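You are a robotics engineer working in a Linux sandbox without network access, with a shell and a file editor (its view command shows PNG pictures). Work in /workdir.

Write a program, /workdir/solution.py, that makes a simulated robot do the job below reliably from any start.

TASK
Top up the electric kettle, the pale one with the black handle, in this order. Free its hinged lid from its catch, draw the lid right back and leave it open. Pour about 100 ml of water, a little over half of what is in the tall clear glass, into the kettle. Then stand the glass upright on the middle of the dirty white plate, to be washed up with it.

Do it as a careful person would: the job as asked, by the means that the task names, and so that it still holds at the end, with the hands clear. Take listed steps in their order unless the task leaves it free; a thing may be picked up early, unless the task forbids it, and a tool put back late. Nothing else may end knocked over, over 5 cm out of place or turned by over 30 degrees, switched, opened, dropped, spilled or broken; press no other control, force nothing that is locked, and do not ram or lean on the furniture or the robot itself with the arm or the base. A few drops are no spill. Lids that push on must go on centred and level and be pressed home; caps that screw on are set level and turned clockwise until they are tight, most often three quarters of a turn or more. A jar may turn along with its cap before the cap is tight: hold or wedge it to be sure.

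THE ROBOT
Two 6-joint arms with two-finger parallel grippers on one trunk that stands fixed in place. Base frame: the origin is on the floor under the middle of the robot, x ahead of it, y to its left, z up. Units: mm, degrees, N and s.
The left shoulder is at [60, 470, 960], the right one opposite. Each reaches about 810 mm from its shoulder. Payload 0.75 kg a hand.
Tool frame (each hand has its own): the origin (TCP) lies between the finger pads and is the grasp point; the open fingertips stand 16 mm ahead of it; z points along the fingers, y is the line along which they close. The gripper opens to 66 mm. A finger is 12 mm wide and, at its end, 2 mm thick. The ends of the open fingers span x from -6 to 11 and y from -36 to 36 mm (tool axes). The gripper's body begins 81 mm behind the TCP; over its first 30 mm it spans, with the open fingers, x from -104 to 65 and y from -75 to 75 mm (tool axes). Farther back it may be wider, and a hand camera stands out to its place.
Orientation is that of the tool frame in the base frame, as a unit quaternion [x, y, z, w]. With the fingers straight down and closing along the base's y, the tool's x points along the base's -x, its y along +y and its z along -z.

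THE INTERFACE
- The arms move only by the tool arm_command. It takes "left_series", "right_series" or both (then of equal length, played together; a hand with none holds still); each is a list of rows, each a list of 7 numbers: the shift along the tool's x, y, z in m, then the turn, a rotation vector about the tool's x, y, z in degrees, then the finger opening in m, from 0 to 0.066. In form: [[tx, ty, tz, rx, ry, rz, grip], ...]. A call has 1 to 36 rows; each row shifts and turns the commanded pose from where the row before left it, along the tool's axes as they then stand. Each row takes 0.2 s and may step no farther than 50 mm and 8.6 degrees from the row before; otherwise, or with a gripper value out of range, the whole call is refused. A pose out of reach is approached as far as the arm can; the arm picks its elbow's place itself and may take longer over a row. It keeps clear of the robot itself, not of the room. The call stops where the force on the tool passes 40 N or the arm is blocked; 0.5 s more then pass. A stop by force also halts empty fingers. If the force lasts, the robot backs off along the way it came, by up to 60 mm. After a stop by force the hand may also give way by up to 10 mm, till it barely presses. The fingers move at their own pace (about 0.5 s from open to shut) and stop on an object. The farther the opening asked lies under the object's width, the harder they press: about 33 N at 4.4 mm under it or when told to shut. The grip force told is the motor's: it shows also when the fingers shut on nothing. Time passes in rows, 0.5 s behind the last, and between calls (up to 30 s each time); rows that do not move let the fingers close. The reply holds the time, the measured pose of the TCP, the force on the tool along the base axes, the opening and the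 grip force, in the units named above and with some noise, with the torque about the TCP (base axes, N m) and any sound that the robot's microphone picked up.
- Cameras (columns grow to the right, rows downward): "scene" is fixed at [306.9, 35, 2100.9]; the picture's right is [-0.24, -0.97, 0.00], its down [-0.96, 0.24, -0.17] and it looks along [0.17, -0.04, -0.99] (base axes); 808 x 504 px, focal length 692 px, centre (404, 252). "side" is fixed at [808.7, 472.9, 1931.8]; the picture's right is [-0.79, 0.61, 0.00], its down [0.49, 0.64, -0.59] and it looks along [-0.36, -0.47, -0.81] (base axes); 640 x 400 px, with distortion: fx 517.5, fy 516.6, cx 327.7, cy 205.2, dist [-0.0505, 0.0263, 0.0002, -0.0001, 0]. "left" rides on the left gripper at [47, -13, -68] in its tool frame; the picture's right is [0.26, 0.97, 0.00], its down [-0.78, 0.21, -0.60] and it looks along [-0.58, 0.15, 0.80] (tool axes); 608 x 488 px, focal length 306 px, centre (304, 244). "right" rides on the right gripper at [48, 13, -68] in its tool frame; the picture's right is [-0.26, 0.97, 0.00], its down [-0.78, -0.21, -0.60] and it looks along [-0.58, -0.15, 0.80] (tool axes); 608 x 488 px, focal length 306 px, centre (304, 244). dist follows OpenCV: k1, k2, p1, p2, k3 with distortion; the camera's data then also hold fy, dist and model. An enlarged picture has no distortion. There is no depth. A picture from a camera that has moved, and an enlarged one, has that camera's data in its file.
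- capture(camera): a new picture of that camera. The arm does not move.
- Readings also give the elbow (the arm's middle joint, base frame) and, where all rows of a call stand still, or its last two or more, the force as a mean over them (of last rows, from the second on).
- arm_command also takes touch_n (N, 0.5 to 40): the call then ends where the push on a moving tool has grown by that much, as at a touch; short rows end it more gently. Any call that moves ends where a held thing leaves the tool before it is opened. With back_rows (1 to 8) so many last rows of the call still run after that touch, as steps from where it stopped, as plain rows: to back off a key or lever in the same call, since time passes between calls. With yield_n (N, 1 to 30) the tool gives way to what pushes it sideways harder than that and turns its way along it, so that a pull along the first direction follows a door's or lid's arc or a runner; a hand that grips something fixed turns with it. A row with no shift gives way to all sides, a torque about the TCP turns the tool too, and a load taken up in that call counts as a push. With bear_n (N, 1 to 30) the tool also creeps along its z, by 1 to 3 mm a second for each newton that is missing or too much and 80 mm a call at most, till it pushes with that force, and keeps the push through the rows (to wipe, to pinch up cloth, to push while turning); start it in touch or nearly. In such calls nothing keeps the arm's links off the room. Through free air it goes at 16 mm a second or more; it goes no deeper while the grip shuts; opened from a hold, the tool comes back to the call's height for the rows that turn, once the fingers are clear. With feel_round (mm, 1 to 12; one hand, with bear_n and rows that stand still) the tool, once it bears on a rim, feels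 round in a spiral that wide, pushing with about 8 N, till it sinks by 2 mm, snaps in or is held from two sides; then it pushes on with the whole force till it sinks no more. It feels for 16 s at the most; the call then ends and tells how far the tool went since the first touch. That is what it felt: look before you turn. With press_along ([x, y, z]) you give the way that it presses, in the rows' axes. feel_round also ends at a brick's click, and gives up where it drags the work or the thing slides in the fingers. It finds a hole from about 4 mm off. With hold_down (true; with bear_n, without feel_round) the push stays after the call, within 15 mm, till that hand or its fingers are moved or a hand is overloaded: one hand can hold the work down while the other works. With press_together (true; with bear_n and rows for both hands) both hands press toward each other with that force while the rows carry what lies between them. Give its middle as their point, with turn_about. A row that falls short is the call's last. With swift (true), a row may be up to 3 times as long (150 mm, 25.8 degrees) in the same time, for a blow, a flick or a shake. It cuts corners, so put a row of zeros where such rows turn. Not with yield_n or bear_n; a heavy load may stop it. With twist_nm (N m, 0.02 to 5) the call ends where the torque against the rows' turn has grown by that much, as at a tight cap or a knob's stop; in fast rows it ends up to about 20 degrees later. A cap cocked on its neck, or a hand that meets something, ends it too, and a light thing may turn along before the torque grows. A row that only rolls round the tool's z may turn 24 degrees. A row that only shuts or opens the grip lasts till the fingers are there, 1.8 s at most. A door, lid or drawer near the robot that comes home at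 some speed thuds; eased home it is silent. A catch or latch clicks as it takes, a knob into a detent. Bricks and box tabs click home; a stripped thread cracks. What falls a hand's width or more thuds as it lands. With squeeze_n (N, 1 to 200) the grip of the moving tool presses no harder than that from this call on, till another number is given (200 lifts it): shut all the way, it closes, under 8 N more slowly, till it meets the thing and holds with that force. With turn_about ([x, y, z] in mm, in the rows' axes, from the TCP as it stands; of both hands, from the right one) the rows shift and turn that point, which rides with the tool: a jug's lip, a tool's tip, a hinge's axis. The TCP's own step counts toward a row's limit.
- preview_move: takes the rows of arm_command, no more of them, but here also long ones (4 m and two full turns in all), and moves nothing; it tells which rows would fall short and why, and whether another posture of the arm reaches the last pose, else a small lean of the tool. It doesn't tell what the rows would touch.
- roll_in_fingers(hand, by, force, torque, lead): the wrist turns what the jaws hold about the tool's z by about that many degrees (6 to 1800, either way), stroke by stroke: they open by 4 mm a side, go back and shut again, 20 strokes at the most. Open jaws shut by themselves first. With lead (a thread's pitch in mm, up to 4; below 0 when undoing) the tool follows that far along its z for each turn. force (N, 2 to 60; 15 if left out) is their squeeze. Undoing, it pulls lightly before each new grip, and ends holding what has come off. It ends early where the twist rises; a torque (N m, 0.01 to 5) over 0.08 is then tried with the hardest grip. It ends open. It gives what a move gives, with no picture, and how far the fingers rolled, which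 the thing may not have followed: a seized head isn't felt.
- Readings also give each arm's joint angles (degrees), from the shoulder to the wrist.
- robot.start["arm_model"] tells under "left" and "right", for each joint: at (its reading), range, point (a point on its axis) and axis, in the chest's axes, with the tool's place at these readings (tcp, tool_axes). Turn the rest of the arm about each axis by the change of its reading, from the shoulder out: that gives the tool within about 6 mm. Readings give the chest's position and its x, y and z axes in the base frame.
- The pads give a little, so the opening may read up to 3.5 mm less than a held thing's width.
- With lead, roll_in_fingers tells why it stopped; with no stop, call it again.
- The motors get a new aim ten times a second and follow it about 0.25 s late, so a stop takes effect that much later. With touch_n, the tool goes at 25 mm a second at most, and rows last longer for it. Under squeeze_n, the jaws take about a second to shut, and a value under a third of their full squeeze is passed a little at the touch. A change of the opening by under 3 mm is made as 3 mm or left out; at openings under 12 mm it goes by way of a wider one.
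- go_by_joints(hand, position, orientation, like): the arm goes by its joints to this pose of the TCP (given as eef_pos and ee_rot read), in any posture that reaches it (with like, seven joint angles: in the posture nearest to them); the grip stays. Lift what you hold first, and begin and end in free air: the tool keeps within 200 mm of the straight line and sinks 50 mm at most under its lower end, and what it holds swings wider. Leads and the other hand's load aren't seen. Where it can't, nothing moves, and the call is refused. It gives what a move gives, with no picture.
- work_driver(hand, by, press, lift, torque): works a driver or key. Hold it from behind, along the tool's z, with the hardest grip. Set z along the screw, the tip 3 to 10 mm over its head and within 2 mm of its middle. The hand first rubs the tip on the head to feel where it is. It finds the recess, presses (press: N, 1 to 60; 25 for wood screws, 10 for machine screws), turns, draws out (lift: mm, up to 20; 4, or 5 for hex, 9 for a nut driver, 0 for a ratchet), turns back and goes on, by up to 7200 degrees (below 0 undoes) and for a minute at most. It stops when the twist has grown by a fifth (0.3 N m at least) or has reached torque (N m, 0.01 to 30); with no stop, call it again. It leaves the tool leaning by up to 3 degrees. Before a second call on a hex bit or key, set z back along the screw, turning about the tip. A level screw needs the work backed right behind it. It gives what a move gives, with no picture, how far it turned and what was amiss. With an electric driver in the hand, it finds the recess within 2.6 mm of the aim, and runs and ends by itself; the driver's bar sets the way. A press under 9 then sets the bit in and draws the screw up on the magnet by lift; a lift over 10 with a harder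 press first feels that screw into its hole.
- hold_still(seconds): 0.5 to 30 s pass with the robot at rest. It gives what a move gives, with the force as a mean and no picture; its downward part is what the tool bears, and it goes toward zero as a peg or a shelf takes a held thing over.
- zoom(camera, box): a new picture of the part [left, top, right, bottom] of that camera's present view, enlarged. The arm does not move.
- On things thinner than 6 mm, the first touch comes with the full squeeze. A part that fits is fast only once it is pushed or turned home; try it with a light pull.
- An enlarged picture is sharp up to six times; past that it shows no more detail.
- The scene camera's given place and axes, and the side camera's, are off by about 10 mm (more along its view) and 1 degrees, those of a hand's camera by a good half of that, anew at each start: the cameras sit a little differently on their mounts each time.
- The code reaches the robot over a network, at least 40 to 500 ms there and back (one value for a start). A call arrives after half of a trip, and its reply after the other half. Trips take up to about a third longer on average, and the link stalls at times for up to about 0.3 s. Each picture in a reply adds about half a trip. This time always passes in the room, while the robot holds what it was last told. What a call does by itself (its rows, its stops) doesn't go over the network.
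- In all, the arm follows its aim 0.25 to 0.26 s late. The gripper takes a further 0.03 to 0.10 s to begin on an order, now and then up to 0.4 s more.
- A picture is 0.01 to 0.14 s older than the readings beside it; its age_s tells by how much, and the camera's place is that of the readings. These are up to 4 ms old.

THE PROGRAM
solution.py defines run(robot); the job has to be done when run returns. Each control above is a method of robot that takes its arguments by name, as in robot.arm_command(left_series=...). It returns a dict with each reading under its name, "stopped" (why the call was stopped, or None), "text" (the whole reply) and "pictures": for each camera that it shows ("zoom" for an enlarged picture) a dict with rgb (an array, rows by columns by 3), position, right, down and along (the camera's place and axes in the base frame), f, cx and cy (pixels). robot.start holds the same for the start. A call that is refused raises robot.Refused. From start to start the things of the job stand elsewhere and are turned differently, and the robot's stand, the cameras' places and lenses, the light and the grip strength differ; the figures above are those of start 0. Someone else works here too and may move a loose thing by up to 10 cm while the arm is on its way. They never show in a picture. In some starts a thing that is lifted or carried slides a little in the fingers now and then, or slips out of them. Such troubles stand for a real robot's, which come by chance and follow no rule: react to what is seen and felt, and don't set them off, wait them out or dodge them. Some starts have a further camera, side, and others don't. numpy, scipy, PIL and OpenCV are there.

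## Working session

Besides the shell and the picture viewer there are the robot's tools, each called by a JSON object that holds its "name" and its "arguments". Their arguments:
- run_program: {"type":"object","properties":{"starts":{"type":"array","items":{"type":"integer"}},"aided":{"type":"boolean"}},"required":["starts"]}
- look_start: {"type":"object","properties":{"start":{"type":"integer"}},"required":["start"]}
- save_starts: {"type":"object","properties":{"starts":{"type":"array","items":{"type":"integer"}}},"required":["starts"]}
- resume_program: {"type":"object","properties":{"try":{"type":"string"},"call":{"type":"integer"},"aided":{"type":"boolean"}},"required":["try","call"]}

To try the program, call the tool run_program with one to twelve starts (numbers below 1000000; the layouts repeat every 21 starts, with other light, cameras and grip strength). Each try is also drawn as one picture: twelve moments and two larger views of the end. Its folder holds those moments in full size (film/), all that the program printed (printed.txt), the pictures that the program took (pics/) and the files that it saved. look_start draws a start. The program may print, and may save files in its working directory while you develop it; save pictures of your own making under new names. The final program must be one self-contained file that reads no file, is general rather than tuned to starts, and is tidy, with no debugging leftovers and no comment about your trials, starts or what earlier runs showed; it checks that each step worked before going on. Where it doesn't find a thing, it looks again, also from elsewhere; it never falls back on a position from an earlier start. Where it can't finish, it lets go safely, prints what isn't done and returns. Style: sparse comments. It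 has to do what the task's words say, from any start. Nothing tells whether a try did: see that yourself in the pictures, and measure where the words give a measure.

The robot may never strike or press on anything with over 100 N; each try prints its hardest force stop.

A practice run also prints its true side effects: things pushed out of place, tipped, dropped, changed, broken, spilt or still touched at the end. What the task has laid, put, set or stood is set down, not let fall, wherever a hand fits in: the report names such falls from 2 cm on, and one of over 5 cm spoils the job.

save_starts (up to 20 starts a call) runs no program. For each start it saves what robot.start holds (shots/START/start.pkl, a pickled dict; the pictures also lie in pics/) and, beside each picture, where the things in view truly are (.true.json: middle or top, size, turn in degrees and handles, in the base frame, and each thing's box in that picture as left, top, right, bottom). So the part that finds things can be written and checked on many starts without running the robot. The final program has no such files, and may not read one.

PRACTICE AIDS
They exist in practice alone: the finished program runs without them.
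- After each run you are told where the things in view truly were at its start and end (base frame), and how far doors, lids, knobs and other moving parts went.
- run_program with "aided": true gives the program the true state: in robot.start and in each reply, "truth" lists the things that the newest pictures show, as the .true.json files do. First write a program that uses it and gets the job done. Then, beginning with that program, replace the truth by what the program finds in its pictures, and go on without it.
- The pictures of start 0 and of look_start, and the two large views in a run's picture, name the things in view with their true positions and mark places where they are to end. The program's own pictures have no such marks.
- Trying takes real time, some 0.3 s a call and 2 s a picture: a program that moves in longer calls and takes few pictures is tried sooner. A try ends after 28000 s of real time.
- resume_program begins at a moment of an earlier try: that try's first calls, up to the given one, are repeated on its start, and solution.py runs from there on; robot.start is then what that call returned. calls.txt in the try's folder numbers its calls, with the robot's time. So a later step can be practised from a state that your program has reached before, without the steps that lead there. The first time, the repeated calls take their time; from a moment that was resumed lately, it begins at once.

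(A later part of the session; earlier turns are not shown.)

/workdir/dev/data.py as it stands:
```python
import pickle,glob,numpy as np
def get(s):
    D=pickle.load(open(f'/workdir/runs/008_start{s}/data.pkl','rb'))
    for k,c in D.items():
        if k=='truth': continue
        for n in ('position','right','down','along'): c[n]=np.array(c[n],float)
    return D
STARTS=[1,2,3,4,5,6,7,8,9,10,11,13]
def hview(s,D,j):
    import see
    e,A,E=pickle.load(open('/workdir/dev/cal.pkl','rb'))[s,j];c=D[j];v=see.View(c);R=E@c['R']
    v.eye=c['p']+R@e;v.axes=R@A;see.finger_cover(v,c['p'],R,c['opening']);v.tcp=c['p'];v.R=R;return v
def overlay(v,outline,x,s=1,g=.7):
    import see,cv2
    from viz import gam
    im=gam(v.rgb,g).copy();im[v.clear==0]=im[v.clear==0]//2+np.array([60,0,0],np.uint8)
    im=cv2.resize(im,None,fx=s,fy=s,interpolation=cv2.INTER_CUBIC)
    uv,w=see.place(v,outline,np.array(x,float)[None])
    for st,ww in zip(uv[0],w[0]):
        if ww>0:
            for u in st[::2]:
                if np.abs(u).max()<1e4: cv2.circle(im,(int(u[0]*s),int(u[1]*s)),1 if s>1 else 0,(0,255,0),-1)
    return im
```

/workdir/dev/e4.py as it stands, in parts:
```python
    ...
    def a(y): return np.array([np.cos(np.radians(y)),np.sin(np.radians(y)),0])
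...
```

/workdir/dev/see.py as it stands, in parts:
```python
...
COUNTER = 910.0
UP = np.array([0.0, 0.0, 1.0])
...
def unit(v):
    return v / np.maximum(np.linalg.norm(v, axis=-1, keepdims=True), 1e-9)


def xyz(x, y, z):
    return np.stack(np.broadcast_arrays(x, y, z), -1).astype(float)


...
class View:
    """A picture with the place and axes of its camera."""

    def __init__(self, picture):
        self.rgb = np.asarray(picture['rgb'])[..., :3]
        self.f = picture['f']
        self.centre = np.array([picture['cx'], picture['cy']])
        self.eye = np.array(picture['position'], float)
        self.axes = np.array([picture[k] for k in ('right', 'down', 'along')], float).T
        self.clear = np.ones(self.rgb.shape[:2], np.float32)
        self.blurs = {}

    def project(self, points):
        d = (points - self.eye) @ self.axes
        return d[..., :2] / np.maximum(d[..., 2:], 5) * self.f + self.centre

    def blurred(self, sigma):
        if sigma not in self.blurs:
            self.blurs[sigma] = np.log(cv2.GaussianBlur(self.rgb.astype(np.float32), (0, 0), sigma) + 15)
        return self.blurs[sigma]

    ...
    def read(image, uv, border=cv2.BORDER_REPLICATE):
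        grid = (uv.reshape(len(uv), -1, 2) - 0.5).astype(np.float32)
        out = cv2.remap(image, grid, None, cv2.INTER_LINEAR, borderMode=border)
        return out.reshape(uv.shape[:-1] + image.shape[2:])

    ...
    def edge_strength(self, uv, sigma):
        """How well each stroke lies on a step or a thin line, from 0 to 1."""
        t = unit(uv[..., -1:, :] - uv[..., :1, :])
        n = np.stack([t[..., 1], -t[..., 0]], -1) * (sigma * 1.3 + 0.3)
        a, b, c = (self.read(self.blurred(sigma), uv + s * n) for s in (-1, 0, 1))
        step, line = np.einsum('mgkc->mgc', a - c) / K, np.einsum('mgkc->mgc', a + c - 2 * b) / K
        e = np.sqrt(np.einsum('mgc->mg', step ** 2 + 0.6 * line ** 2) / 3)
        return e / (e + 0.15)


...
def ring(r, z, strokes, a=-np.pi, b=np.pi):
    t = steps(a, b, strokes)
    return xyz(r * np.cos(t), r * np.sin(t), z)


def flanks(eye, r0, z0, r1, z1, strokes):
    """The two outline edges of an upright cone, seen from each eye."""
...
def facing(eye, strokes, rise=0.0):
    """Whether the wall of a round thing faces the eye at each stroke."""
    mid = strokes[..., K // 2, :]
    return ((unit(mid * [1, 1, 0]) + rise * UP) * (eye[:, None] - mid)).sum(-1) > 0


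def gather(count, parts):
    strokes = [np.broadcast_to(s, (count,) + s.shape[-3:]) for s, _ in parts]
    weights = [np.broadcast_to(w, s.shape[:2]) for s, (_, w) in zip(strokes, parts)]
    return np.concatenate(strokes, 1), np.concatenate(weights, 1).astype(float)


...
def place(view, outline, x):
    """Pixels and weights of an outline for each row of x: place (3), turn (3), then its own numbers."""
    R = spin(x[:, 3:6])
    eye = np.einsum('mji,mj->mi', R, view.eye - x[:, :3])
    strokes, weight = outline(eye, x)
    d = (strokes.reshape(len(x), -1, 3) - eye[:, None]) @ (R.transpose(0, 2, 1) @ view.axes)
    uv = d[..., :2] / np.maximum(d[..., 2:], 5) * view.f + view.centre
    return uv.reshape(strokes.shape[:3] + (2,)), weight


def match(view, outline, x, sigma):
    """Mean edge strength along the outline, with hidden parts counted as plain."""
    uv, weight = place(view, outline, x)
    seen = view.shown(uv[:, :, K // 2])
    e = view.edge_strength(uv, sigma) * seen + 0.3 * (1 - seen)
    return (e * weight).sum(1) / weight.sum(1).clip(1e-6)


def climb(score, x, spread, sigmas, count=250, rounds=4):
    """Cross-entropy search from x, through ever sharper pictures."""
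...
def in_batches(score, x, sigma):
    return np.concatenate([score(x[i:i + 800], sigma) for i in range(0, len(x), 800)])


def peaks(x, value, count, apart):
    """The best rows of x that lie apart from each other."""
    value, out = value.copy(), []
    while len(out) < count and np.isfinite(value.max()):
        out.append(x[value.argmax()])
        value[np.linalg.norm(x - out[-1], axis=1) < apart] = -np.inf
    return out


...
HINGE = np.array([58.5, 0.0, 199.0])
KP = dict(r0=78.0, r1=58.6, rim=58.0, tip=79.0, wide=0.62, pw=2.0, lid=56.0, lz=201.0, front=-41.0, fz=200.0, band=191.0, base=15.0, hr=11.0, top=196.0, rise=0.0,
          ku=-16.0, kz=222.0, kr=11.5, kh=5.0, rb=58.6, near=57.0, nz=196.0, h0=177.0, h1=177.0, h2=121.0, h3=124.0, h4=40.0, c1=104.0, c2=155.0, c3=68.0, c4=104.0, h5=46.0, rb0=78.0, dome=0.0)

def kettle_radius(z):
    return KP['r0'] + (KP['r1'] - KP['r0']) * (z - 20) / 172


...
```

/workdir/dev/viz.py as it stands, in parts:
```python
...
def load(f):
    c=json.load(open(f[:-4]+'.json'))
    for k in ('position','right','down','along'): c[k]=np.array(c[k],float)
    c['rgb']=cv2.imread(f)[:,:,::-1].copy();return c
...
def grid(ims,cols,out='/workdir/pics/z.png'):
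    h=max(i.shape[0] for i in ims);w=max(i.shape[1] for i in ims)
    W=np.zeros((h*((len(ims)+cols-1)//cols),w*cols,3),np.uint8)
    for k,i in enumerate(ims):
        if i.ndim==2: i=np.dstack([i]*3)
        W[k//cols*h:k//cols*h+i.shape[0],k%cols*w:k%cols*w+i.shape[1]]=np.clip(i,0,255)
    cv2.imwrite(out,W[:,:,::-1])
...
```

View /workdir/pics/z.png

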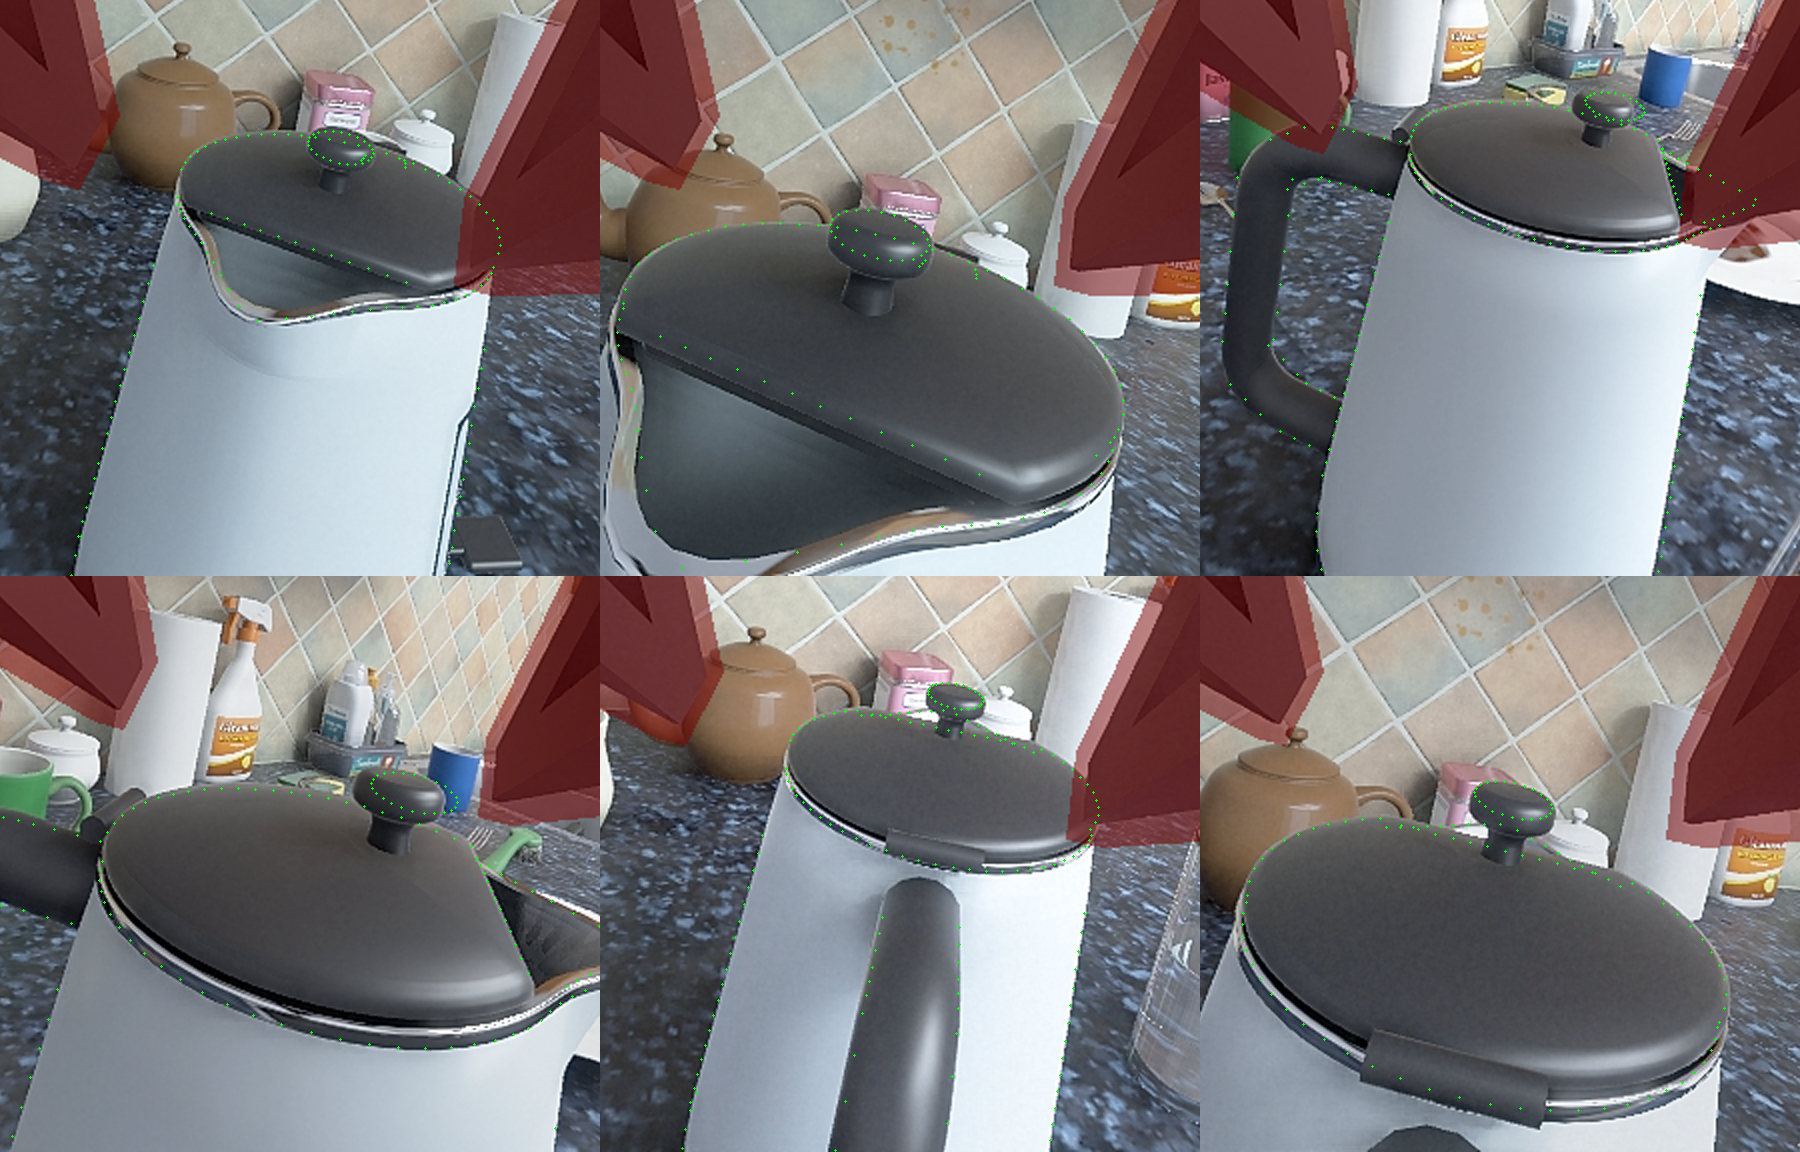

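```bash
cd /workdir/dev; python3 - <<'E'
s=open('see.py').read()
old=s[s.index("KP = dict("):s.index("def kettle_radius")]
new='''KP = {'r0': 79.0, 'r1': 59.3, 'rim': 58.4, 'tip': 77.5, 'wide': 0.59, 'pw': 1.8, 'lid': 58.0, 'lz': 199.6, 'front': -42.5, 'fz': 198.5, 'band': 192.4, 'base': 18.0, 'hr': 11.0, 'top': 196.0, 'rise': 0.0, 'ku': -15.5, 'kz': 222.2, 'kr': 11.2, 'kh': 4.2, 'rb': 58.3, 'h0': 178.0, 'h1': 178.0, 'h2': 121.0, 'h3': 125.0, 'h4': 40.0, 'c1': 100.0, 'c2': 164.0, 'c3': 65.0, 'c4': 101.0, 'h5': 46.0, 'rb0': 78.2}


'''
s=s.replace(old,new)
s+='''

def shade(view, x, points, sigma):
    """Mean log colour at points (1 or M, N, 3) given from each place in x."""
    return view.read(view.blurred(sigma), view.project(x[:, None, :3] + points)).mean(1)


def body_outline(eye, x):
    sides, seen = flanks(eye, kettle_radius(25), 25, kettle_radius(165), 165, 2)
    base = ring(78, 18, 10)
    return gather(len(x), [(sides, seen), (base, facing(eye, base, 0.116)), (ring(58, 196, 10), 1)])


def kettle_look(view, x, sigma):
    """A pale body under a dark top."""
    toward = np.arctan2(*(view.eye - x[:, :3]).T[1::-1])[:, None]
    t, z = toward + np.tile([-0.9, -0.3, 0.3, 0.9], 2), np.repeat([50, 120.0], 4)
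    pale = shade(view, x, xyz(kettle_radius(z) * np.cos(t), kettle_radius(z) * np.sin(t), z), sigma)
    dark = shade(view, x, ring(35, 200, 2).reshape(1, -1, 3), sigma)
    return (pale.min(1) - dark.max(1)).clip(-0.5, 0.7) * 0.3


def plate_look(view, x, sigma):
    """A white dish with a darker stain, on a dark top."""
    white = shade(view, x, ring(105, 18, 4).reshape(1, -1, 3), sigma).min(1)
    around = shade(view, x, ring(160, 0, 4).reshape(1, -1, 3), sigma).max(1)
    stain = shade(view, x, ring(20, 6, 2).reshape(1, -1, 3), sigma)[:, 2]
    return (white - around).clip(-0.5, 0.7) * 0.3 + (white - stain).clip(0, 0.3) * 0.2


def floor_grid(lo, hi, step, size=6):
    gx, gy = np.meshgrid(np.arange(lo[0], hi[0], step), np.arange(lo[1], hi[1], step))
    return np.pad(xyz(gx.ravel(), gy.ravel(), COUNTER), ((0, 0), (0, size - 3)))
'''
open('see.py','w').write(s)
E
cat > t7.py <<'E'
from data import *;from viz import grid,draw,gam
from see import *
import see,time,sys,json
np.set_printoptions(suppress=True,linewidth=170)
LO,HI=(260,-500),(800,500)
for s in range(40):
    S=pickle.load(open(f'../shots/{s}/start.pkl','rb'));v=View(S['pictures']['scene']);t=time.time()
    T=json.load(open(f'../shots/{s}/pics/000_scene.true.json'));T={a['name']:a for a in (T if isinstance(T,list) else T['things'])}
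    out=[]
    f=lambda x,sg:match(v,plate_outline,x,sg)+plate_look(v,x,sg)
    G=floor_grid(LO,HI,10);fits=sorted([climb(f,x,[8,8,8,0,0,0],(3,1.5),60,3) for x in peaks(G,in_batches(f,G,4),3,60)],key=lambda a:-a[1])
    pe=fits[0][0][:3]-[*T['dinner plate']['centre'][:2],910];pl=fits[0][0]
    out.append(f"P {pe.round()} {fits[0][1]:.2f} {fits[1][1]:.2f}")
    f=lambda x,sg:match(v,body_outline,x,sg)+kettle_look(v,x,sg)
    G=floor_grid(LO,HI,7);fits=sorted([climb(f,x,[6,6,6,0,0,0],(2,1),60,3) for x in peaks(G,in_batches(f,G,3),4,60)],key=lambda a:-a[1])
    k=fits[0][0];f=lambda x,sg:match(v,kettle_outline,x,sg)
    Y=np.tile(np.r_[k,0],(90,1));Y[:,5]=np.arange(90)*4
    f2=sorted([climb(f,x,[2,2,4,0,0,4,0],(1.5,1),60,3) for x in peaks(Y,f(Y,1.5),3,30)],key=lambda a:-a[1]);k=f2[0][0]
    out.append(f"K {(k[:3]-[*T['kettle lid']['centre'][:2],910]).round()} {fits[0][1]:.2f} {fits[1][1]:.2f} yaw {(k[5]-T['electric kettle']['yaw']+180)%360-180:.0f} {f2[0][1]:.2f} {f2[1][1]:.2f}")
    f=lambda x,sg:match(v,glass_outline,x,sg)
    G=floor_grid(LO,HI,3);G=G[(np.linalg.norm(G[:,:2]-pl[:2],axis=1)>150)&(np.linalg.norm(G[:,:2]-k[:2],axis=1)>105)]
    fits=sorted([climb(f,x,[2,2,6,0,0,0],(1,.7),60,3) for x in peaks(G,in_batches(f,G,1),8,30)],key=lambda a:-a[1])
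    g=[*T['tall glass']['centre'][:2],910];rank=[i for i,a in enumerate(fits) if np.linalg.norm(a[0][:2]-g[:2])<35]
    out.append(f"G {rank} {(fits[rank[0]][0][:3]-g).round() if rank else ''} {[round(a[1],2) for a in fits[:4]]} {fits[0][0][:2].round()}")
    print(s,*out,round(time.time()-t,1),sep=' | ')
E
python3 t7.py
```

```text
0 | P [-6. 32. -3.] 1.11 0.54 | K [-4. 24. -0.] 0.94 0.63 yaw 7 0.67 0.62 | G [0] [-7. 26. -1.] [0.67, 0.6, 0.6, 0.6] [619.   5.] | 2.3
1 | P [12. 18.  8.] 1.12 1.11 | K [ 6. 17.  3.] 0.97 0.66 yaw 5 0.71 0.66 | G []  [0.65, 0.65, 0.64, 0.61] [487. 241.] | 2.3
2 | P [-19.  -7.   6.] 1.09 0.51 | K [-15.  -7.  -1.] 0.92 0.65 yaw 0 0.69 0.59 | G [1] [-19.  -8.   3.] [0.59, 0.59, 0.58, 0.58] [ 678. -384.] | 2.4
3 | P [12. 28. 11.] 1.13 0.55 | K [ 6. 28.  6.] 0.91 0.61 yaw 0 0.67 0.61 | G []  [0.62, 0.61, 0.6, 0.57] [ 698. -317.] | 2.3
4 | P [-14.   9.  -6.] 1.10 0.68 | K [-12.  -2.   0.] 0.96 0.64 yaw 8 0.67 0.64 | G [1] [-15.   3.  -1.] [0.66, 0.66, 0.63, 0.59] [702. 268.] | 2.5
5 | P [-17. -13.   8.] 1.13 0.52 | K [-21. -17.  -1.] 0.95 0.59 yaw -1 0.70 0.69 | G [3] [-18. -13.   4.] [0.62, 0.61, 0.61, 0.61] [ 672. -426.] | 2.3
6 | P [33. -1.  9.] 1.15 0.63 | K [28. -4.  7.] 0.94 0.68 yaw -8 0.67 0.62 | G []  [0.63, 0.62, 0.61, 0.61] [ 638. -127.] | 2.6
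7 | P [-53.  -1.  10.] 1.12 0.65 | K [-45.  -4.  19.] 0.91 0.63 yaw -1 0.70 0.60 | G []  [0.62, 0.61, 0.58, 0.58] [ 472. -170.] | 2.4
8 | P [-3. 12. 13.] 1.15 0.67 | K [-7. 13.  5.] 0.95 0.64 yaw 1 0.70 0.65 | G [0] [-4. 16.  3.] [0.68, 0.65, 0.64, 0.62] [425.   3.] | 2.5
9 | P [-19.  12.   7.] 1.10 0.60 | K [-19.   5.   9.] 0.88 0.61 yaw 1 0.72 0.62 | G []  [0.63, 0.61, 0.61, 0.6] [ 691. -335.] | 2.4
10 | P [ 12. -13.  11.] 1.11 0.63 | K [  6. -12.   2.] 0.96 0.67 yaw 2 0.72 0.66 | G [0] [ 10. -14.   1.] [0.65, 0.65, 0.62, 0.58] [ 419. -133.] | 2.4
11 | P [ 1. 23.  8.] 1.13 0.53 | K [-1. 24. 12.] 0.95 0.58 yaw 0 0.70 0.63 | G []  [0.61, 0.61, 0.59, 0.58] [578. -33.] | 2.5
12 | P [14. -6. -4.] 1.15 0.53 | K [ 10. -22.  -1.] 0.93 0.62 yaw 0 0.72 0.63 | G []  [0.63, 0.63, 0.62, 0.61] [522. 250.] | 2.3
13 | P [12. 14.  4.] 1.12 0.51 | K [20.  7. 10.] 0.92 0.59 yaw -3 0.70 0.61 | G []  [0.6, 0.59, 0.58, 0.58] [ 706. -445.] | 2.5
14 | P [10.  0.  1.] 1.13 0.57 | K [-2. -5.  4.] 0.92 0.66 yaw 3 0.69 0.59 | G [0] [2. 1. 4.] [0.61, 0.57, 0.57, 0.56] [647. -32.] | 2.3
15 | P [ 5. 15.  9.] 1.15 0.58 | K [ 2. 10. 11.] 0.95 0.64 yaw -2 0.74 0.65 | G [0] [ 4. 14.  5.] [0.68, 0.6, 0.6, 0.59] [491. -47.] | 2.4
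16 | P [-24.   6.   7.] 1.14 0.71 | K [-25.   5.   1.] 0.98 0.63 yaw 1 0.70 0.66 | G []  [0.66, 0.64, 0.63, 0.61] [689. 313.] | 2.3
17 | P [-6.  4.  4.] 1.15 0.62 | K [-9.  1.  2.] 0.97 0.64 yaw -2 0.71 0.64 | G [0] [-7.  3. -0.] [0.73, 0.65, 0.65, 0.64] [597. -47.] | 2.3
18 | P [12. 11. -4.] 1.13 0.57 | K [11. -1. -3.] 0.84 0.65 yaw -1 0.75 0.67 | G [0] [13.  6.  0.] [0.7, 0.64, 0.63, 0.62] [454. -69.] | 2.4
19 | P [-3. 23. 12.] 1.08 0.57 | K [-5. 18. 16.] 0.80 0.55 yaw 1 0.74 0.66 | G [0] [-7. 15.  3.] [0.68, 0.62, 0.6, 0.59] [ 383. -170.] | 2.6
20 | P [11. 21. 21.] 1.13 0.62 | K [ 3. 21. 20.] 0.90 0.64 yaw -1 0.69 0.69 | G [0] [15. 23. -1.] [0.68, 0.63, 0.62, 0.61] [496. -87.] | 2.3
21 | P [ -3. -15.  12.] 1.02 0.51 | K [-11. -13.   6.] 0.90 0.60 yaw 3 0.73 0.68 | G []  [0.67, 0.66, 0.65, 0.63] [508. 112.] | 2.3
22 | P [10.  2.  1.] 1.15 0.51 | K [ 4. -0.  0.] 0.98 0.66 yaw 1 0.73 0.66 | G [0] [ 6. -1.  3.] [0.59, 0.58, 0.58, 0.57] [ 597. -120.] | 2.3
23 | P [11. -7.  8.] 1.12 0.53 | K [ 7. -5.  5.] 0.92 0.66 yaw 2 0.70 0.63 | G [0] [ 8. -7. -2.] [0.64, 0.61, 0.59, 0.59] [585. -26.] | 2.2
24 | P [ 5. 16.  1.] 1.12 0.59 | K [ 4. 11. -3.] 0.96 0.57 yaw 0 0.76 0.69 | G [1] [ 4. 13. -2.] [0.63, 0.62, 0.62, 0.61] [ 749. -348.] | 2.5
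25 | P [ 5. 10.  7.] 1.10 0.63 | K [10. 10.  3.] 0.90 0.68 yaw -1 0.75 0.66 | G [0] [9. 7. 1.] [0.6, 0.59, 0.58, 0.57] [ 447. -137.] | 2.3
26 | P [ 11. -28.  20.] 1.13 1.12 | K [  2. -28.   9.] 0.87 0.66 yaw -4 0.65 0.65 | G []  [0.64, 0.62, 0.61, 0.6] [579. 128.] | 2.4
27 | P [-2. 13. -3.] 1.14 0.53 | K [-1.  2.  3.] 0.80 0.63 yaw 7 0.72 0.69 | G [4] [-3. 10.  1.] [0.62, 0.61, 0.61, 0.61] [ 689. -398.] | 2.3
28 | P [-3.  6.  4.] 1.15 1.14 | K [-4. -1.  4.] 0.91 0.66 yaw -1 0.71 0.67 | G [0] [-4.  4. -2.] [0.71, 0.63, 0.62, 0.62] [ 515. -163.] | 2.5
29 | P [  7. -12.   7.] 1.15 0.67 | K [  1. -17.   5.] 0.93 0.59 yaw 1 0.70 0.63 | G []  [0.66, 0.65, 0.64, 0.62] [ 416. -120.] | 2.3
30 | P [-12.  -0.   7.] 1.15 0.58 | K [-12.  -5.   9.] 0.97 0.68 yaw -1 0.72 0.65 | G [3] [-9. -1.  1.] [0.67, 0.66, 0.65, 0.65] [ 305. -264.] | 2.4
31 | P [-7.  0.  1.] 1.11 0.59 | K [-7. -6.  0.] 0.97 0.66 yaw 1 0.73 0.67 | G [0] [-10.  -3.   2.] [0.69, 0.63, 0.62, 0.59] [ 399. -122.] | 2.4
32 | P [-5. 13. 11.] 1.14 0.54 | K [-4. 12. 15.] 0.88 0.66 yaw 6 0.67 0.65 | G [0] [-0. 11.  1.] [0.69, 0.63, 0.62, 0.62] [616.  11.] | 2.4
33 | P [-15.  -2.   2.] 1.15 0.54 | K [-16. -14.   4.] 0.93 0.64 yaw 1 0.72 0.62 | G []  [0.67, 0.64, 0.62, 0.6] [798. 359.] | 2.2
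34 | P [-7.  4.  2.] 1.15 0.53 | K [-6. -3.  3.] 0.93 0.65 yaw -10 0.69 0.64 | G []  [0.65, 0.62, 0.6, 0.59] [799. 361.] | 2.2
35 | P [-7. 22.  6.] 1.13 0.56 | K [-6. 18.  8.] 0.89 0.67 yaw -0 0.69 0.59 | G []  [0.63, 0.6, 0.59, 0.59] [ 685. -417.] | 2.2
36 | P [23.  6. 10.] 1.14 0.50 | K [25.  3.  5.] 0.94 0.66 yaw -1 0.74 0.62 | G [1] [26.  5.  4.] [0.67, 0.63, 0.62, 0.61] [742. 367.] | 2.2
37 | P [20.  1. 10.] 1.12 0.59 | K [14.  1.  6.] 0.90 0.64 yaw -0 0.70 0.65 | G [0] [16.  1.  6.] [0.63, 0.63, 0.59, 0.59] [548. -68.] | 2.4
38 | P [ 4.  5. 15.] 1.14 0.57 | K [ 5. 10.  8.] 0.96 0.65 yaw -5 0.69 0.63 | G []  [0.62, 0.61, 0.58, 0.58] [ 610. -119.] | 2.4
39 | P [-24.  13.  -6.] 1.10 0.56 | K [-22.  -0.  -5.] 0.83 0.56 yaw -0 0.71 0.64 | G []  [0.62, 0.61, 0.6, 0.57] [422. -10.] | 2.2
```

```bash
cd /workdir/dev; cat > t8.py <<'E'
from data import *;from viz import grid,draw,gam
from see import *
import see,time,sys,json
np.set_printoptions(suppress=True,linewidth=170)
def water_look(view,x,sigma):
    toward=unit((view.eye-x[:,:3])*[1,1,0]);across=np.cross(UP,toward)
    pts=lambda d:(np.array(d)[:,None,None]*across[:,None,None]+np.array([25,32,39,46.])[:,None]*UP).reshape(len(x),-1,3)
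    c=view.read(view.blurred(sigma),view.project(x[:,None,:3]+pts([-18,-9,0,9,18])))
    rough=c[...,2].std(1);blue=np.abs(c[...,2]-c[...,0]).mean(1)
    return c.mean((1,2)),rough,blue
ims=[]
for s in STARTS:
    D=get(s);T=D['truth'];g=np.r_[T['tall glass']['centre'][:2],910]
    for j in ('zg','g0'):
        v=View(D[j]) if j=='zg' else hview(s,D,j);t=time.time()
        f=lambda x,sg:match(v,glass_outline,x,sg)
        G=floor_grid(g-[140 if j=='zg' else 90,200,0],g+200,2.5);G=G[(np.linalg.norm(G[:,:2]-T['dinner plate']['centre'][:2],axis=1)>130)&(np.linalg.norm(G[:,:2]-T['kettle lid']['centre'][:2],axis=1)>95)]
        fits=sorted([climb(f,x,[2,2,6,0,0,0],(1.5,1),80,3) for x in peaks(G,in_batches(f,G,1.5 if j=='zg' else 2.5),10,25)],key=lambda a:-a[1])
        rank=[i for i,a in enumerate(fits) if np.linalg.norm(a[0][:2]-g[:2])<(55 if j=='zg' else 12)]
        X=np.array([a[0] for a in fits[:4]]);w=water_look(v,X,1)
        print(s,j,rank,(fits[rank[0]][0][:3]-g).round() if rank else '',[round(a[1],2) for a in fits[:4]],*[a.round(2) for a in w],round(time.time()-t,1))
        if j=='zg':
            uv=v.project(fits[rank[0] if rank else 0][0][:3]+[0,0,75]).astype(int);ims.append(cv2.resize(np.pad(v.rgb,((100,100),(100,100),(0,0)))[uv[1]:uv[1]+200,uv[0]:uv[0]+200],(400,400)))
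grid(ims,4)
E
python3 t8.py
```

```text
1 zg [0, 3] [ 8. 16.  4.] [0.58, 0.47, 0.47, 0.46] [4.97 4.52 4.8  4.82] [0.07 0.11 0.36 0.15] [0.13 0.21 0.23 0.27] 1.1
1 g0 [0] [-2. -1. -1.] [0.72, 0.53, 0.52, 0.49] [5.1  5.03 5.1  4.99] [0.04 0.18 0.03 0.08] [0.06 0.06 0.05 0.02] 0.9
2 zg [0] [-18.  -8.   2.] [0.63, 0.5, 0.49, 0.48] [4.48 4.24 4.21 4.36] [0.19 0.3  0.18 0.22] [0.11 0.22 0.17 0.18] 1.0
2 g0 [0] [-4.  5.  4.] [0.67, 0.54, 0.52, 0.51] [5.03 4.28 5.02 4.34] [0.04 0.14 0.04 0.17] [0.1  0.25 0.1  0.22] 0.9
3 zg [0, 2] [11. 25.  4.] [0.54, 0.52, 0.52, 0.48] [4.64 4.34 4.44 4.33] [0.11 0.39 0.18 0.18] [0.2  0.28 0.36 0.28] 1.0
3 g0 [0] [-4.  3. -0.] [0.65, 0.57, 0.52, 0.52] [4.83 4.83 4.09 4.15] [0.03 0.04 0.23 0.11] [0.09 0.08 0.18 0.14] 0.8
4 zg [0, 2] [-14.   3.  -4.] [0.63, 0.56, 0.53, 0.51] [4.62 4.25 4.68 4.2 ] [0.19 0.27 0.13 0.18] [0.12 0.22 0.1  0.22] 0.9
4 g0 [0] [-1.  1. -3.] [0.66, 0.47, 0.46, 0.45] [4.96 4.98 4.71 4.34] [0.02 0.03 0.29 0.15] [0.09 0.09 0.12 0.12] 0.7
5 zg [0] [-18. -13.  -0.] [0.58, 0.51, 0.49, 0.49] [4.69 4.32 4.51 4.36] [0.06 0.18 0.18 0.31] [0.17 0.25 0.3  0.27] 1.0
5 g0 [0] [-1. -4.  3.] [0.71, 0.51, 0.5, 0.48] [5.02 5.01 5.05 4.84] [0.02 0.03 0.05 0.09] [0.13 0.13 0.13 0.08] 0.9
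6 zg []  [0.53, 0.52, 0.51, 0.5] [4.51 4.41 4.53 4.29] [0.15 0.19 0.17 0.28] [0.35 0.24 0.29 0.3 ] 0.9
6 g0 [0] [-4.  5.  5.] [0.7, 0.58, 0.53, 0.52] [4.84 4.13 4.82 4.15] [0.04 0.19 0.04 0.15] [0.04 0.21 0.04 0.17] 0.8
7 zg [0, 3] [-48.  -3.   3.] [0.61, 0.53, 0.51, 0.46] [4.82 4.57 4.42 4.71] [0.11 0.24 0.16 0.15] [0.12 0.32 0.3  0.21] 0.9
7 g0 [0] [-1. -1. -1.] [0.68, 0.5, 0.48, 0.48] [4.85 4.44 4.83 4.87] [0.03 0.29 0.06 0.04] [0.11 0.18 0.11 0.13] 0.8
8 zg [0, 1, 8] [-3. 16. -0.] [0.67, 0.55, 0.5, 0.5] [4.93 4.88 4.57 4.26] [0.17 0.06 0.26 0.16] [0.09 0.1  0.25 0.19] 0.8
8 g0 [0] [ 3. -9. -2.] [0.68, 0.5, 0.49, 0.48] [4.86 4.84 4.14 4.86] [0.02 0.03 0.63 0.03] [0.05 0.04 0.09 0.04] 0.9
9 zg [0] [-20.  10.   2.] [0.6, 0.52, 0.5, 0.49] [4.57 4.29 4.33 4.35] [0.03 0.18 0.29 0.18] [0.11 0.16 0.27 0.25] 1.0
9 g0 [0] [-4.  4. -1.] [0.69, 0.55, 0.49, 0.49] [5.06 4.35 5.08 4.9 ] [0.05 0.17 0.04 0.07] [0.15 0.25 0.15 0.1 ] 0.9
10 zg [0] [  9. -13.  -0.] [0.66, 0.52, 0.52, 0.48] [4.53 4.27 4.32 4.1 ] [0.15 0.21 0.16 0.18] [0.21 0.32 0.27 0.31] 0.9
10 g0 [0] [-2. -0.  1.] [0.65, 0.5, 0.48, 0.48] [5.05 4.33 5.   4.44] [0.04 0.13 0.13 0.16] [0.07 0.17 0.07 0.16] 0.8
11 zg [0, 1, 2] [-33. -32.  -3.] [0.6, 0.58, 0.5, 0.49] [4.19 4.43 4.08 4.11] [0.38 0.03 0.38 0.16] [0.23 0.11 0.28 0.22] 0.9
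11 g0 [0] [ 1. -4. -4.] [0.65, 0.49, 0.43, 0.43] [4.81 4.84 4.19 5.22] [0.03 0.05 0.32 0.11] [0.12 0.12 0.19 0.14] 0.8
13 zg [0] [16. 10.  4.] [0.52, 0.5, 0.48, 0.48] [4.59 4.12 4.29 4.4 ] [0.05 0.21 0.32 0.31] [0.19 0.22 0.26 0.35] 0.9
13 g0 [0] [-0. -2.  3.] [0.69, 0.52, 0.51, 0.5] [5.11 4.34 4.36 5.11] [0.02 0.19 0.19 0.05] [0.12 0.22 0.23 0.12] 0.8
```

View /workdir/pics/z.png

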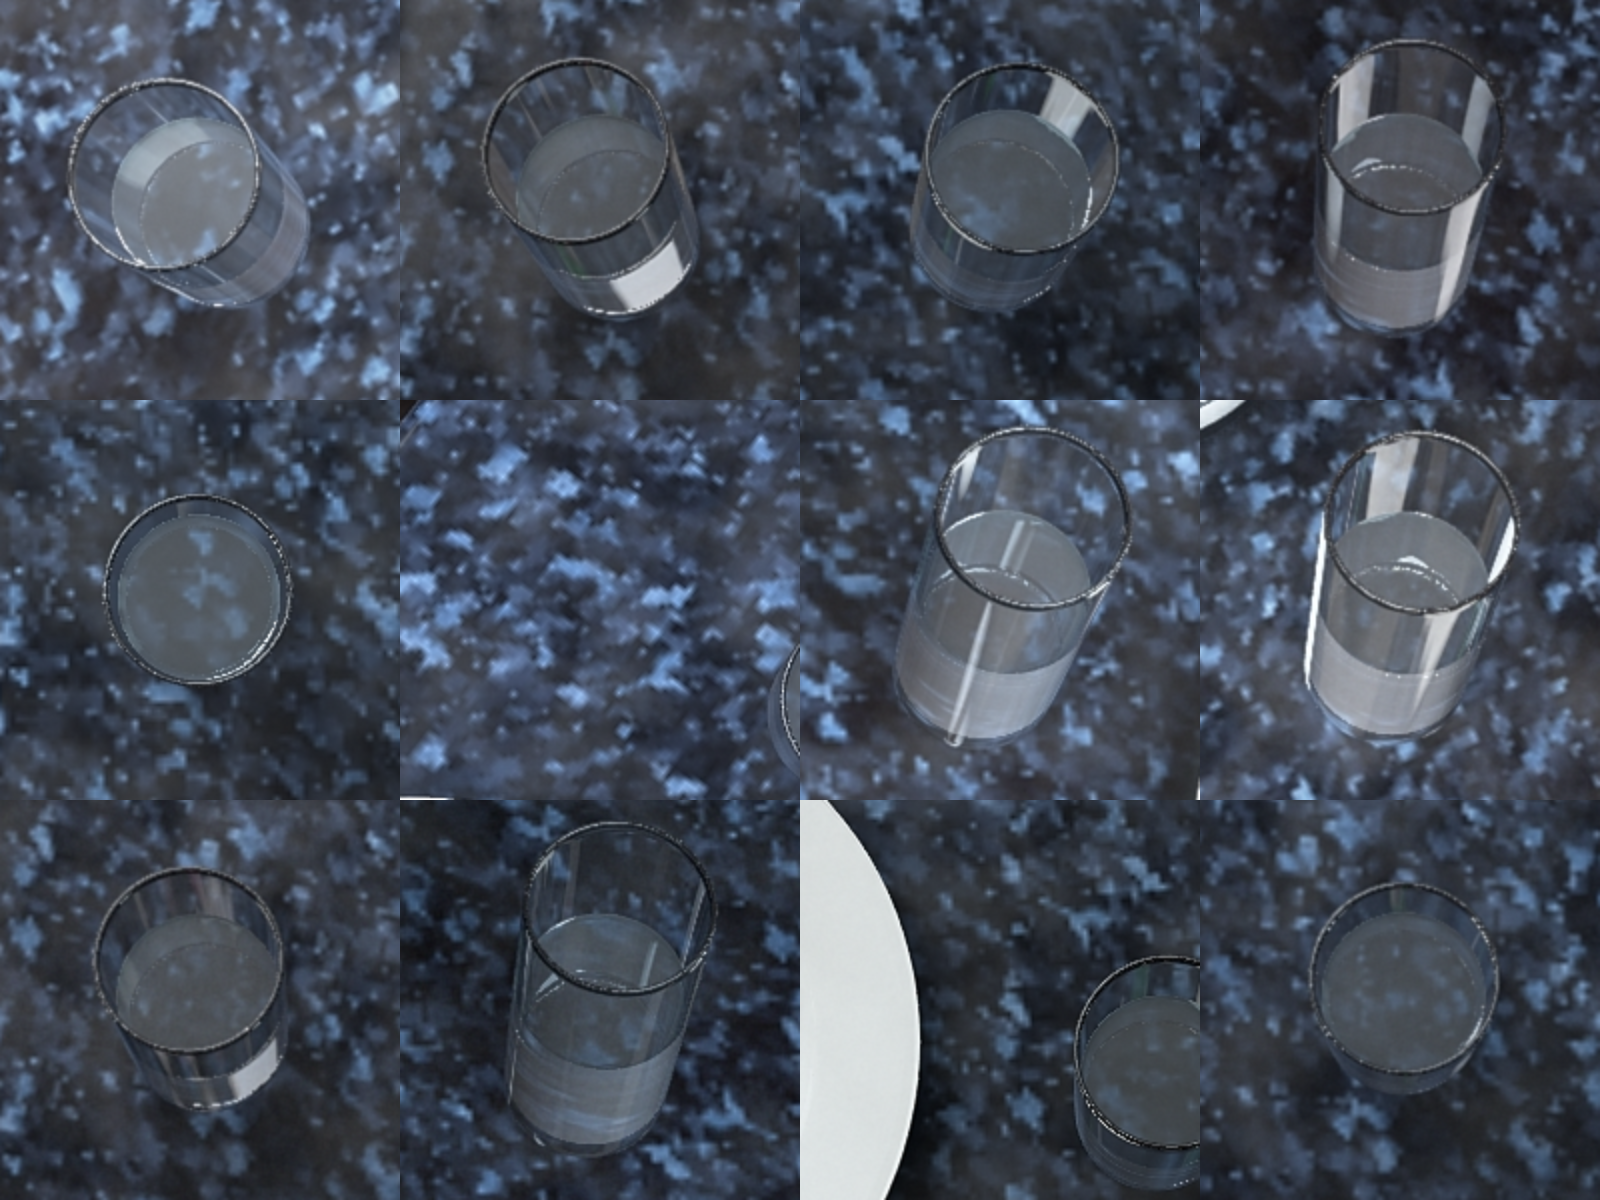

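```bash
mkdir -p /workdir/src; cd /workdir/src; cat > a_base.py <<'E'
"""Top up the kettle: open its lid, pour in 100 ml from the glass, stand the glass on the plate.

Units are mm and degrees. A thing's pose is a row: place of its foot (3), rotation vector (3)
and, for the kettle, the angle of its lid. A tool pose is (TCP, axes) as the motors read them.
"""
import itertools

import cv2
import numpy as np
from scipy import ndimage as ndi
from scipy.spatial.transform import Rotation as Rot

COUNTER = 910.0
WIDE = 66.0
POUR_ML = 100.0
UP = np.array([0.0, 0.0, 1.0])
RNG = np.random.default_rng(0)


class Trouble(Exception):
    """A step did not work."""


def unit(v):
    return v / np.maximum(np.linalg.norm(v, axis=-1, keepdims=True), 1e-9)


def xyz(x, y, z):
    return np.stack(np.broadcast_arrays(x, y, z), -1).astype(float)


def spin(degrees):
    return Rot.from_rotvec(np.array(degrees, float), degrees=True).as_matrix()


def turn_of(R):
    return Rot.from_matrix(R).as_rotvec(degrees=True)


def rz(degrees):
    c, s = np.cos(np.radians(degrees)), np.sin(np.radians(degrees))
    return np.array([[c, -s, 0], [s, c, 0], [0, 0, 1]])


def ry(degrees):
    c, s = np.cos(np.radians(degrees)), np.sin(np.radians(degrees))
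    return np.array([[c, 0, s], [0, 1, 0], [-s, 0, c]])


def aim(yaw, pitch, roll=0.0):
    """Tool axes with the fingers toward yaw and pitched down; unrolled, the camera is underneath."""
    return rz(yaw) @ ry(90 + pitch) @ rz(roll)


def bearing(v):
    return np.degrees(np.arctan2(v[1], v[0]))


def apart(a, b):
    return float(np.hypot(a[0] - b[0], a[1] - b[1]))


# ---------------------------------------------------------------- shapes of the things

# Kettle: x toward the handle, z up from the foot.
RIM = 196.0
LID_OPEN = 82.0
HINGE = np.array([58.5, 0, 199])
KNOB = np.array([-15.5, 0, 222.2])
HANDLE = xyz([64, 85, 100, 121, 123, 125, 101, 80], 0, [178, 178, 178, 164, 110, 65, 46, 40])
GLASS_TOP, GLASS_FLOOR = 150.0, 13.0
PLATE_FLOOR = 6.0


def kettle_radius(z):
    return 79 - 0.1145 * (z - 20)


def glass_radius(z):
    return 30 + 0.01 * z


def swing(points, angle):
    """Points (1 or M, ..., 3) of the shut lid, with the lid opened by each of M angles."""
    a = np.radians(angle).reshape((-1,) + (1,) * (points.ndim - 2))
    u, v, w = np.moveaxis(points - HINGE, -1, 0)
    return HINGE + xyz(u * np.cos(a) + w * np.sin(a), v, w * np.cos(a) - u * np.sin(a))


E
cat > b_see.py <<'E'
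# ---------------------------------------------------------------- matching outlines in pictures

K = 6   # points to a stroke of an outline


class View:
    """A picture with the place and axes of its camera."""

    def __init__(self, picture):
        self.rgb = np.asarray(picture['rgb'])[..., :3]
        self.f = picture['f']
        self.centre = np.array([picture['cx'], picture['cy']])
        self.eye = np.array(picture['position'], float)
        self.axes = np.array([picture[k] for k in ('right', 'down', 'along')], float).T
        self.clear = np.ones(self.rgb.shape[:2], np.float32)
        self.blurs = {}

    def pixels(self, d):
        return d[..., :2] / np.maximum(d[..., 2:], 5) * self.f + self.centre

    def project(self, points):
        return self.pixels((points - self.eye) @ self.axes)

    def hide(self, points):
        cv2.fillConvexPoly(self.clear, cv2.convexHull(self.project(points).astype(np.int32)), 0)

    def blurred(self, sigma):
        if sigma not in self.blurs:
            self.blurs[sigma] = np.log(cv2.GaussianBlur(self.rgb.astype(np.float32), (0, 0), sigma) + 15)
        return self.blurs[sigma]

    def scales(self, pose, mm):
        """Blurs from that many mm at the thing down to a pixel."""
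        first = max(1.5, mm * self.f / np.linalg.norm(pose[:3] + 100 * UP - self.eye))
        return [round(s, 1) for s in np.geomspace(first, 1, 2 + int(np.log2(first)))]

    def across(self, uv, sigma):
        """Mean log colours left of, on and right of each stroke."""
        t = unit(uv[..., -1:, :] - uv[..., :1, :])
        n = np.stack([-t[..., 1], t[..., 0]], -1) * (1.3 * sigma + 0.3)
        return [np.einsum('mgkc->mgc', sample(self.blurred(sigma), uv + s * n)) / K for s in (-1, 0, 1)]

    def edge_strength(self, uv, sigma):
        """How well each stroke lies on a step or a thin line, from 0 to 1; hidden ones count as plain."""
        a, b, c = self.across(uv, sigma)
        e = np.sqrt(np.einsum('mgc->mg', (a - c) ** 2 + 0.6 * (a + c - 2 * b) ** 2) / 3)
        shown = sample(self.clear, uv[:, :, K // 2], cv2.BORDER_CONSTANT)
        return shown * e / (e + 0.15) + 0.3 * (1 - shown)

    def shade(self, x, points, sigma):
        return sample(self.blurred(sigma), self.project(x[:, None, :3] + points)).mean(1)


def sample(image, uv, border=cv2.BORDER_REPLICATE):
    grid = (uv.reshape(len(uv), -1, 2) - 0.5).astype(np.float32)
    return cv2.remap(image, grid, None, cv2.INTER_LINEAR, borderMode=border).reshape(uv.shape[:-1] + image.shape[2:])


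def steps(a, b, strokes):
    return a + (b - a) * (np.arange(strokes * K).reshape(strokes, K) + 0.5) / (strokes * K)


def ring(r, z, strokes, half=np.pi):
    t = steps(-half, half, strokes)
    return xyz(r * np.cos(t), r * np.sin(t), z)


def flanks(eye, radius, low, high, strokes):
    """The two side edges of an upright cone, seen from each eye."""
    cos = radius(eye[:, 2]) / np.hypot(eye[:, 0], eye[:, 1]).clip(1e-6)
    t = np.arctan2(eye[:, 1], eye[:, 0])[:, None] + np.arccos(cos.clip(-1, 1))[:, None] * [-1, 1]
    t, z = t[:, :, None, None], steps(low, high, strokes)
    sides = xyz(radius(z) * np.cos(t), radius(z) * np.sin(t), z)
    return sides.reshape(len(eye), -1, K, 3), (np.abs(cos) < 1)[:, None]


def facing(eye, strokes, rise=0.115):
    mid = strokes[..., K // 2, :]
    return ((unit(mid * [1, 1, 0]) + rise * UP) * (eye[:, None] - mid)).sum(-1) > 0


def gather(eye, *parts):
    strokes = [np.broadcast_to(s, (len(eye),) + s.shape[-3:]) for s, _ in parts]
    weights = [np.broadcast_to(w, s.shape[:2]) for s, (_, w) in zip(strokes, parts)]
    return np.concatenate(strokes, 1), np.concatenate(weights, 1).astype(float)


def glass_outline(eye, x):
    floor, foot = ring(29.7, 14.2, 16), ring(28.8, 1, 12)
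    return gather(eye, flanks(eye, glass_radius, 15, 148, 9), (ring(30.7, 149.2, 16), 1),
                  (floor, 1.5 * facing(eye, floor)), (foot, 0.4 * facing(eye, foot)))


def plate_outline(eye, x):
    return gather(eye, (ring(134, 24, 36), 1))


def body_outline(eye, x):
    base = ring(78.2, 18, 10)
    return gather(eye, flanks(eye, kettle_radius, 25, 165, 3), (base, facing(eye, base)), (ring(58, 194, 10), 1))


def spouted(strokes):
    grow = 1 + 0.336 * (1 - np.abs(np.arctan2(strokes[..., 1], -strokes[..., 0])) / 0.59).clip(0) ** 1.8
    return strokes * xyz(grow, grow, 1)


def past_body(eye, strokes):
    mid = strokes[..., K // 2, :]
    p = mid[:, :, None] + unit(eye[:, None] - mid)[:, :, None] * np.array([[10], [30], [60], [100], [150]])
    return ~((np.hypot(p[..., 0], p[..., 1]) < kettle_radius(p[..., 2]) - 2) & (p[..., 2] < RIM - 1)).any(-1)


def kettle_outline(eye, x):
    lid, shut = x[:, 6], x[:, 6:7] < 8
    lid_eye = swing(eye[:, None], -lid)[:, 0]
    base, band, rim = ring(78.2, 18, 20), spouted(ring(58.3, 192.4, 24)), spouted(ring(58.4, RIM, 24))
    edge, front = ring(58, 199.6, 14, 2.39), xyz(-42.5, steps(-35, 35, 4), 198.5)
    to_eye = unit(lid_eye - KNOB)
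    wide = unit(np.cross(UP, to_eye))
    tall = np.cross(to_eye, wide) * np.sqrt(4.2 ** 2 + (11.2 ** 2 - 4.2 ** 2) * to_eye[:, 2:] ** 2)
    t = steps(0, 2 * np.pi, 8)[..., None]
    knob = KNOB + 11.2 * wide[:, None, None] * np.cos(t) + tall[:, None, None] * np.sin(t)
    run = np.diff(HANDLE, axis=0)
    bar = HANDLE[:-1, None] + run[:, None] * steps(0, 1, 1)[..., None]
    out = 11 * unit(np.cross(run, eye[:, None] - HANDLE[1:]))[:, :, None]
    bar = np.concatenate([bar + out, bar - out], 1)
    return gather(
        eye, flanks(eye, kettle_radius, 25, 165, 6), (base, facing(eye, base)), (band, facing(eye, band)),
        (rim, np.where(rim[:, K // 2, 0] < -44, 1, 0.6 * ~shut) * ~facing(eye, rim, -0.3)),
        (swing(edge[None], lid), ~shut | ~facing(lid_eye, edge, -0.3)), (swing(front[None], lid), 1),
        (swing(knob, lid), 0.7 * (lid_eye[:, 2:] > 190)), (bar, past_body(eye, bar)))


def kettle_colours(view, x, sigma):
    """A pale body under a dark top."""
    d = view.eye - x[:, :3]
    t, z = np.arctan2(d[:, 1:2], d[:, :1]) + np.tile([-0.9, -0.3, 0.3, 0.9], 2), np.repeat([60, 130], 4)
    pale = view.shade(x, xyz(kettle_radius(z) * np.cos(t), kettle_radius(z) * np.sin(t), z), sigma)
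    dark = view.shade(x, ring(35, 198, 2).reshape(-1, 3), sigma)
    return 0.3 * (pale.min(1) - dark.max(1)).clip(-0.5, 0.7)


def plate_colours(view, x, sigma):
    """A white dish with a stain, on the dark counter."""
    white, around, stain = (view.shade(x, ring(r, z, 4).reshape(-1, 3), sigma) for r, z in ((105, 18), (160, 0), (20, 6)))
    return 0.3 * (white.min(1) - around.max(1)).clip(-0.5, 0.7) + 0.2 * (white.min(1) - stain[:, 2]).clip(0, 0.3)


def drawn(view, outline, x):
    """Pixels and weights of an outline's strokes for each pose in x."""
    R = spin(x[:, 3:6])
    eye = np.einsum('mji,mj->mi', R, view.eye - x[:, :3])
    strokes, weight = outline(eye, x)
    d = (strokes.reshape(len(x), -1, 3) - eye[:, None]) @ (R.transpose(0, 2, 1) @ view.axes)
    return view.pixels(d).reshape(strokes.shape[:3] + (2,)), weight


def matcher(view, outline, colours=None):
    def score(x, sigma):
        uv, weight = drawn(view, outline, x)
        value = (view.edge_strength(uv, sigma) * weight).sum(1) / weight.sum(1).clip(1e-6)
        return value + colours(view, x, sigma) if colours else value
    return score


def sharpness(view, outline, pose):
    """How much better the outline lies where it is than a few pixels aside."""
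    uv, weight = drawn(view, outline, pose[None])
    t = np.linspace(0, 2 * np.pi, 12, endpoint=False)
    aside = view.edge_strength(uv + 9 * np.stack([np.cos(t), np.sin(t)], 1)[:, None, None], 1).mean(0)
    return float(((view.edge_strength(uv, 1)[0] - aside) * weight[0]).sum() / weight.sum().clip(1e-6))


def peaks(score, x, sigma, count, gap):
    """The best rows of x that lie apart from each other."""
    value = np.concatenate([score(x[i:i + 800], sigma) for i in range(0, len(x), 800)])
    out = []
    while len(out) < count and np.isfinite(value.max()):
        out.append(x[value.argmax()])
        value[np.linalg.norm(x - out[-1], axis=1) < gap] = -np.inf
    return out


def climb(score, seeds, spread, sigmas, count=160):
    """Cross-entropy search from each seed through ever sharper pictures; gives the best pose and its score."""
    free = np.flatnonzero(spread)
    spread = np.array(spread, float)[free]
    share = np.log(count // 10 + 0.5) - np.log(np.arange(count // 10) + 1)
    share /= share.sum()
    fits = []
    for seed in seeds:
        x, cov = np.array(seed, float), np.eye(len(free))
        for sigma in np.repeat(sigmas, 4):
            d = RNG.standard_normal((count, len(free))) @ np.linalg.cholesky(cov).T
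            tries = np.tile(x, (count, 1))
            tries[:, free] += d * spread
            value = score(tries, sigma) - 0.002 * (((tries - seed)[:, free] / spread) ** 2).sum(1)
            best = np.argsort(-value)[:len(share)]
            x = share @ tries[best]
            cov = 0.3 * cov + 0.7 * (d[best].T * share) @ d[best] + 1e-7 * np.eye(len(free))
        fits.append((x, float(score(x[None], sigmas[-1])[0])))
    return max(fits, key=lambda fit: fit[1])


def spots(centre, reach, step):
    t = np.arange(-reach, reach + 0.1, step)
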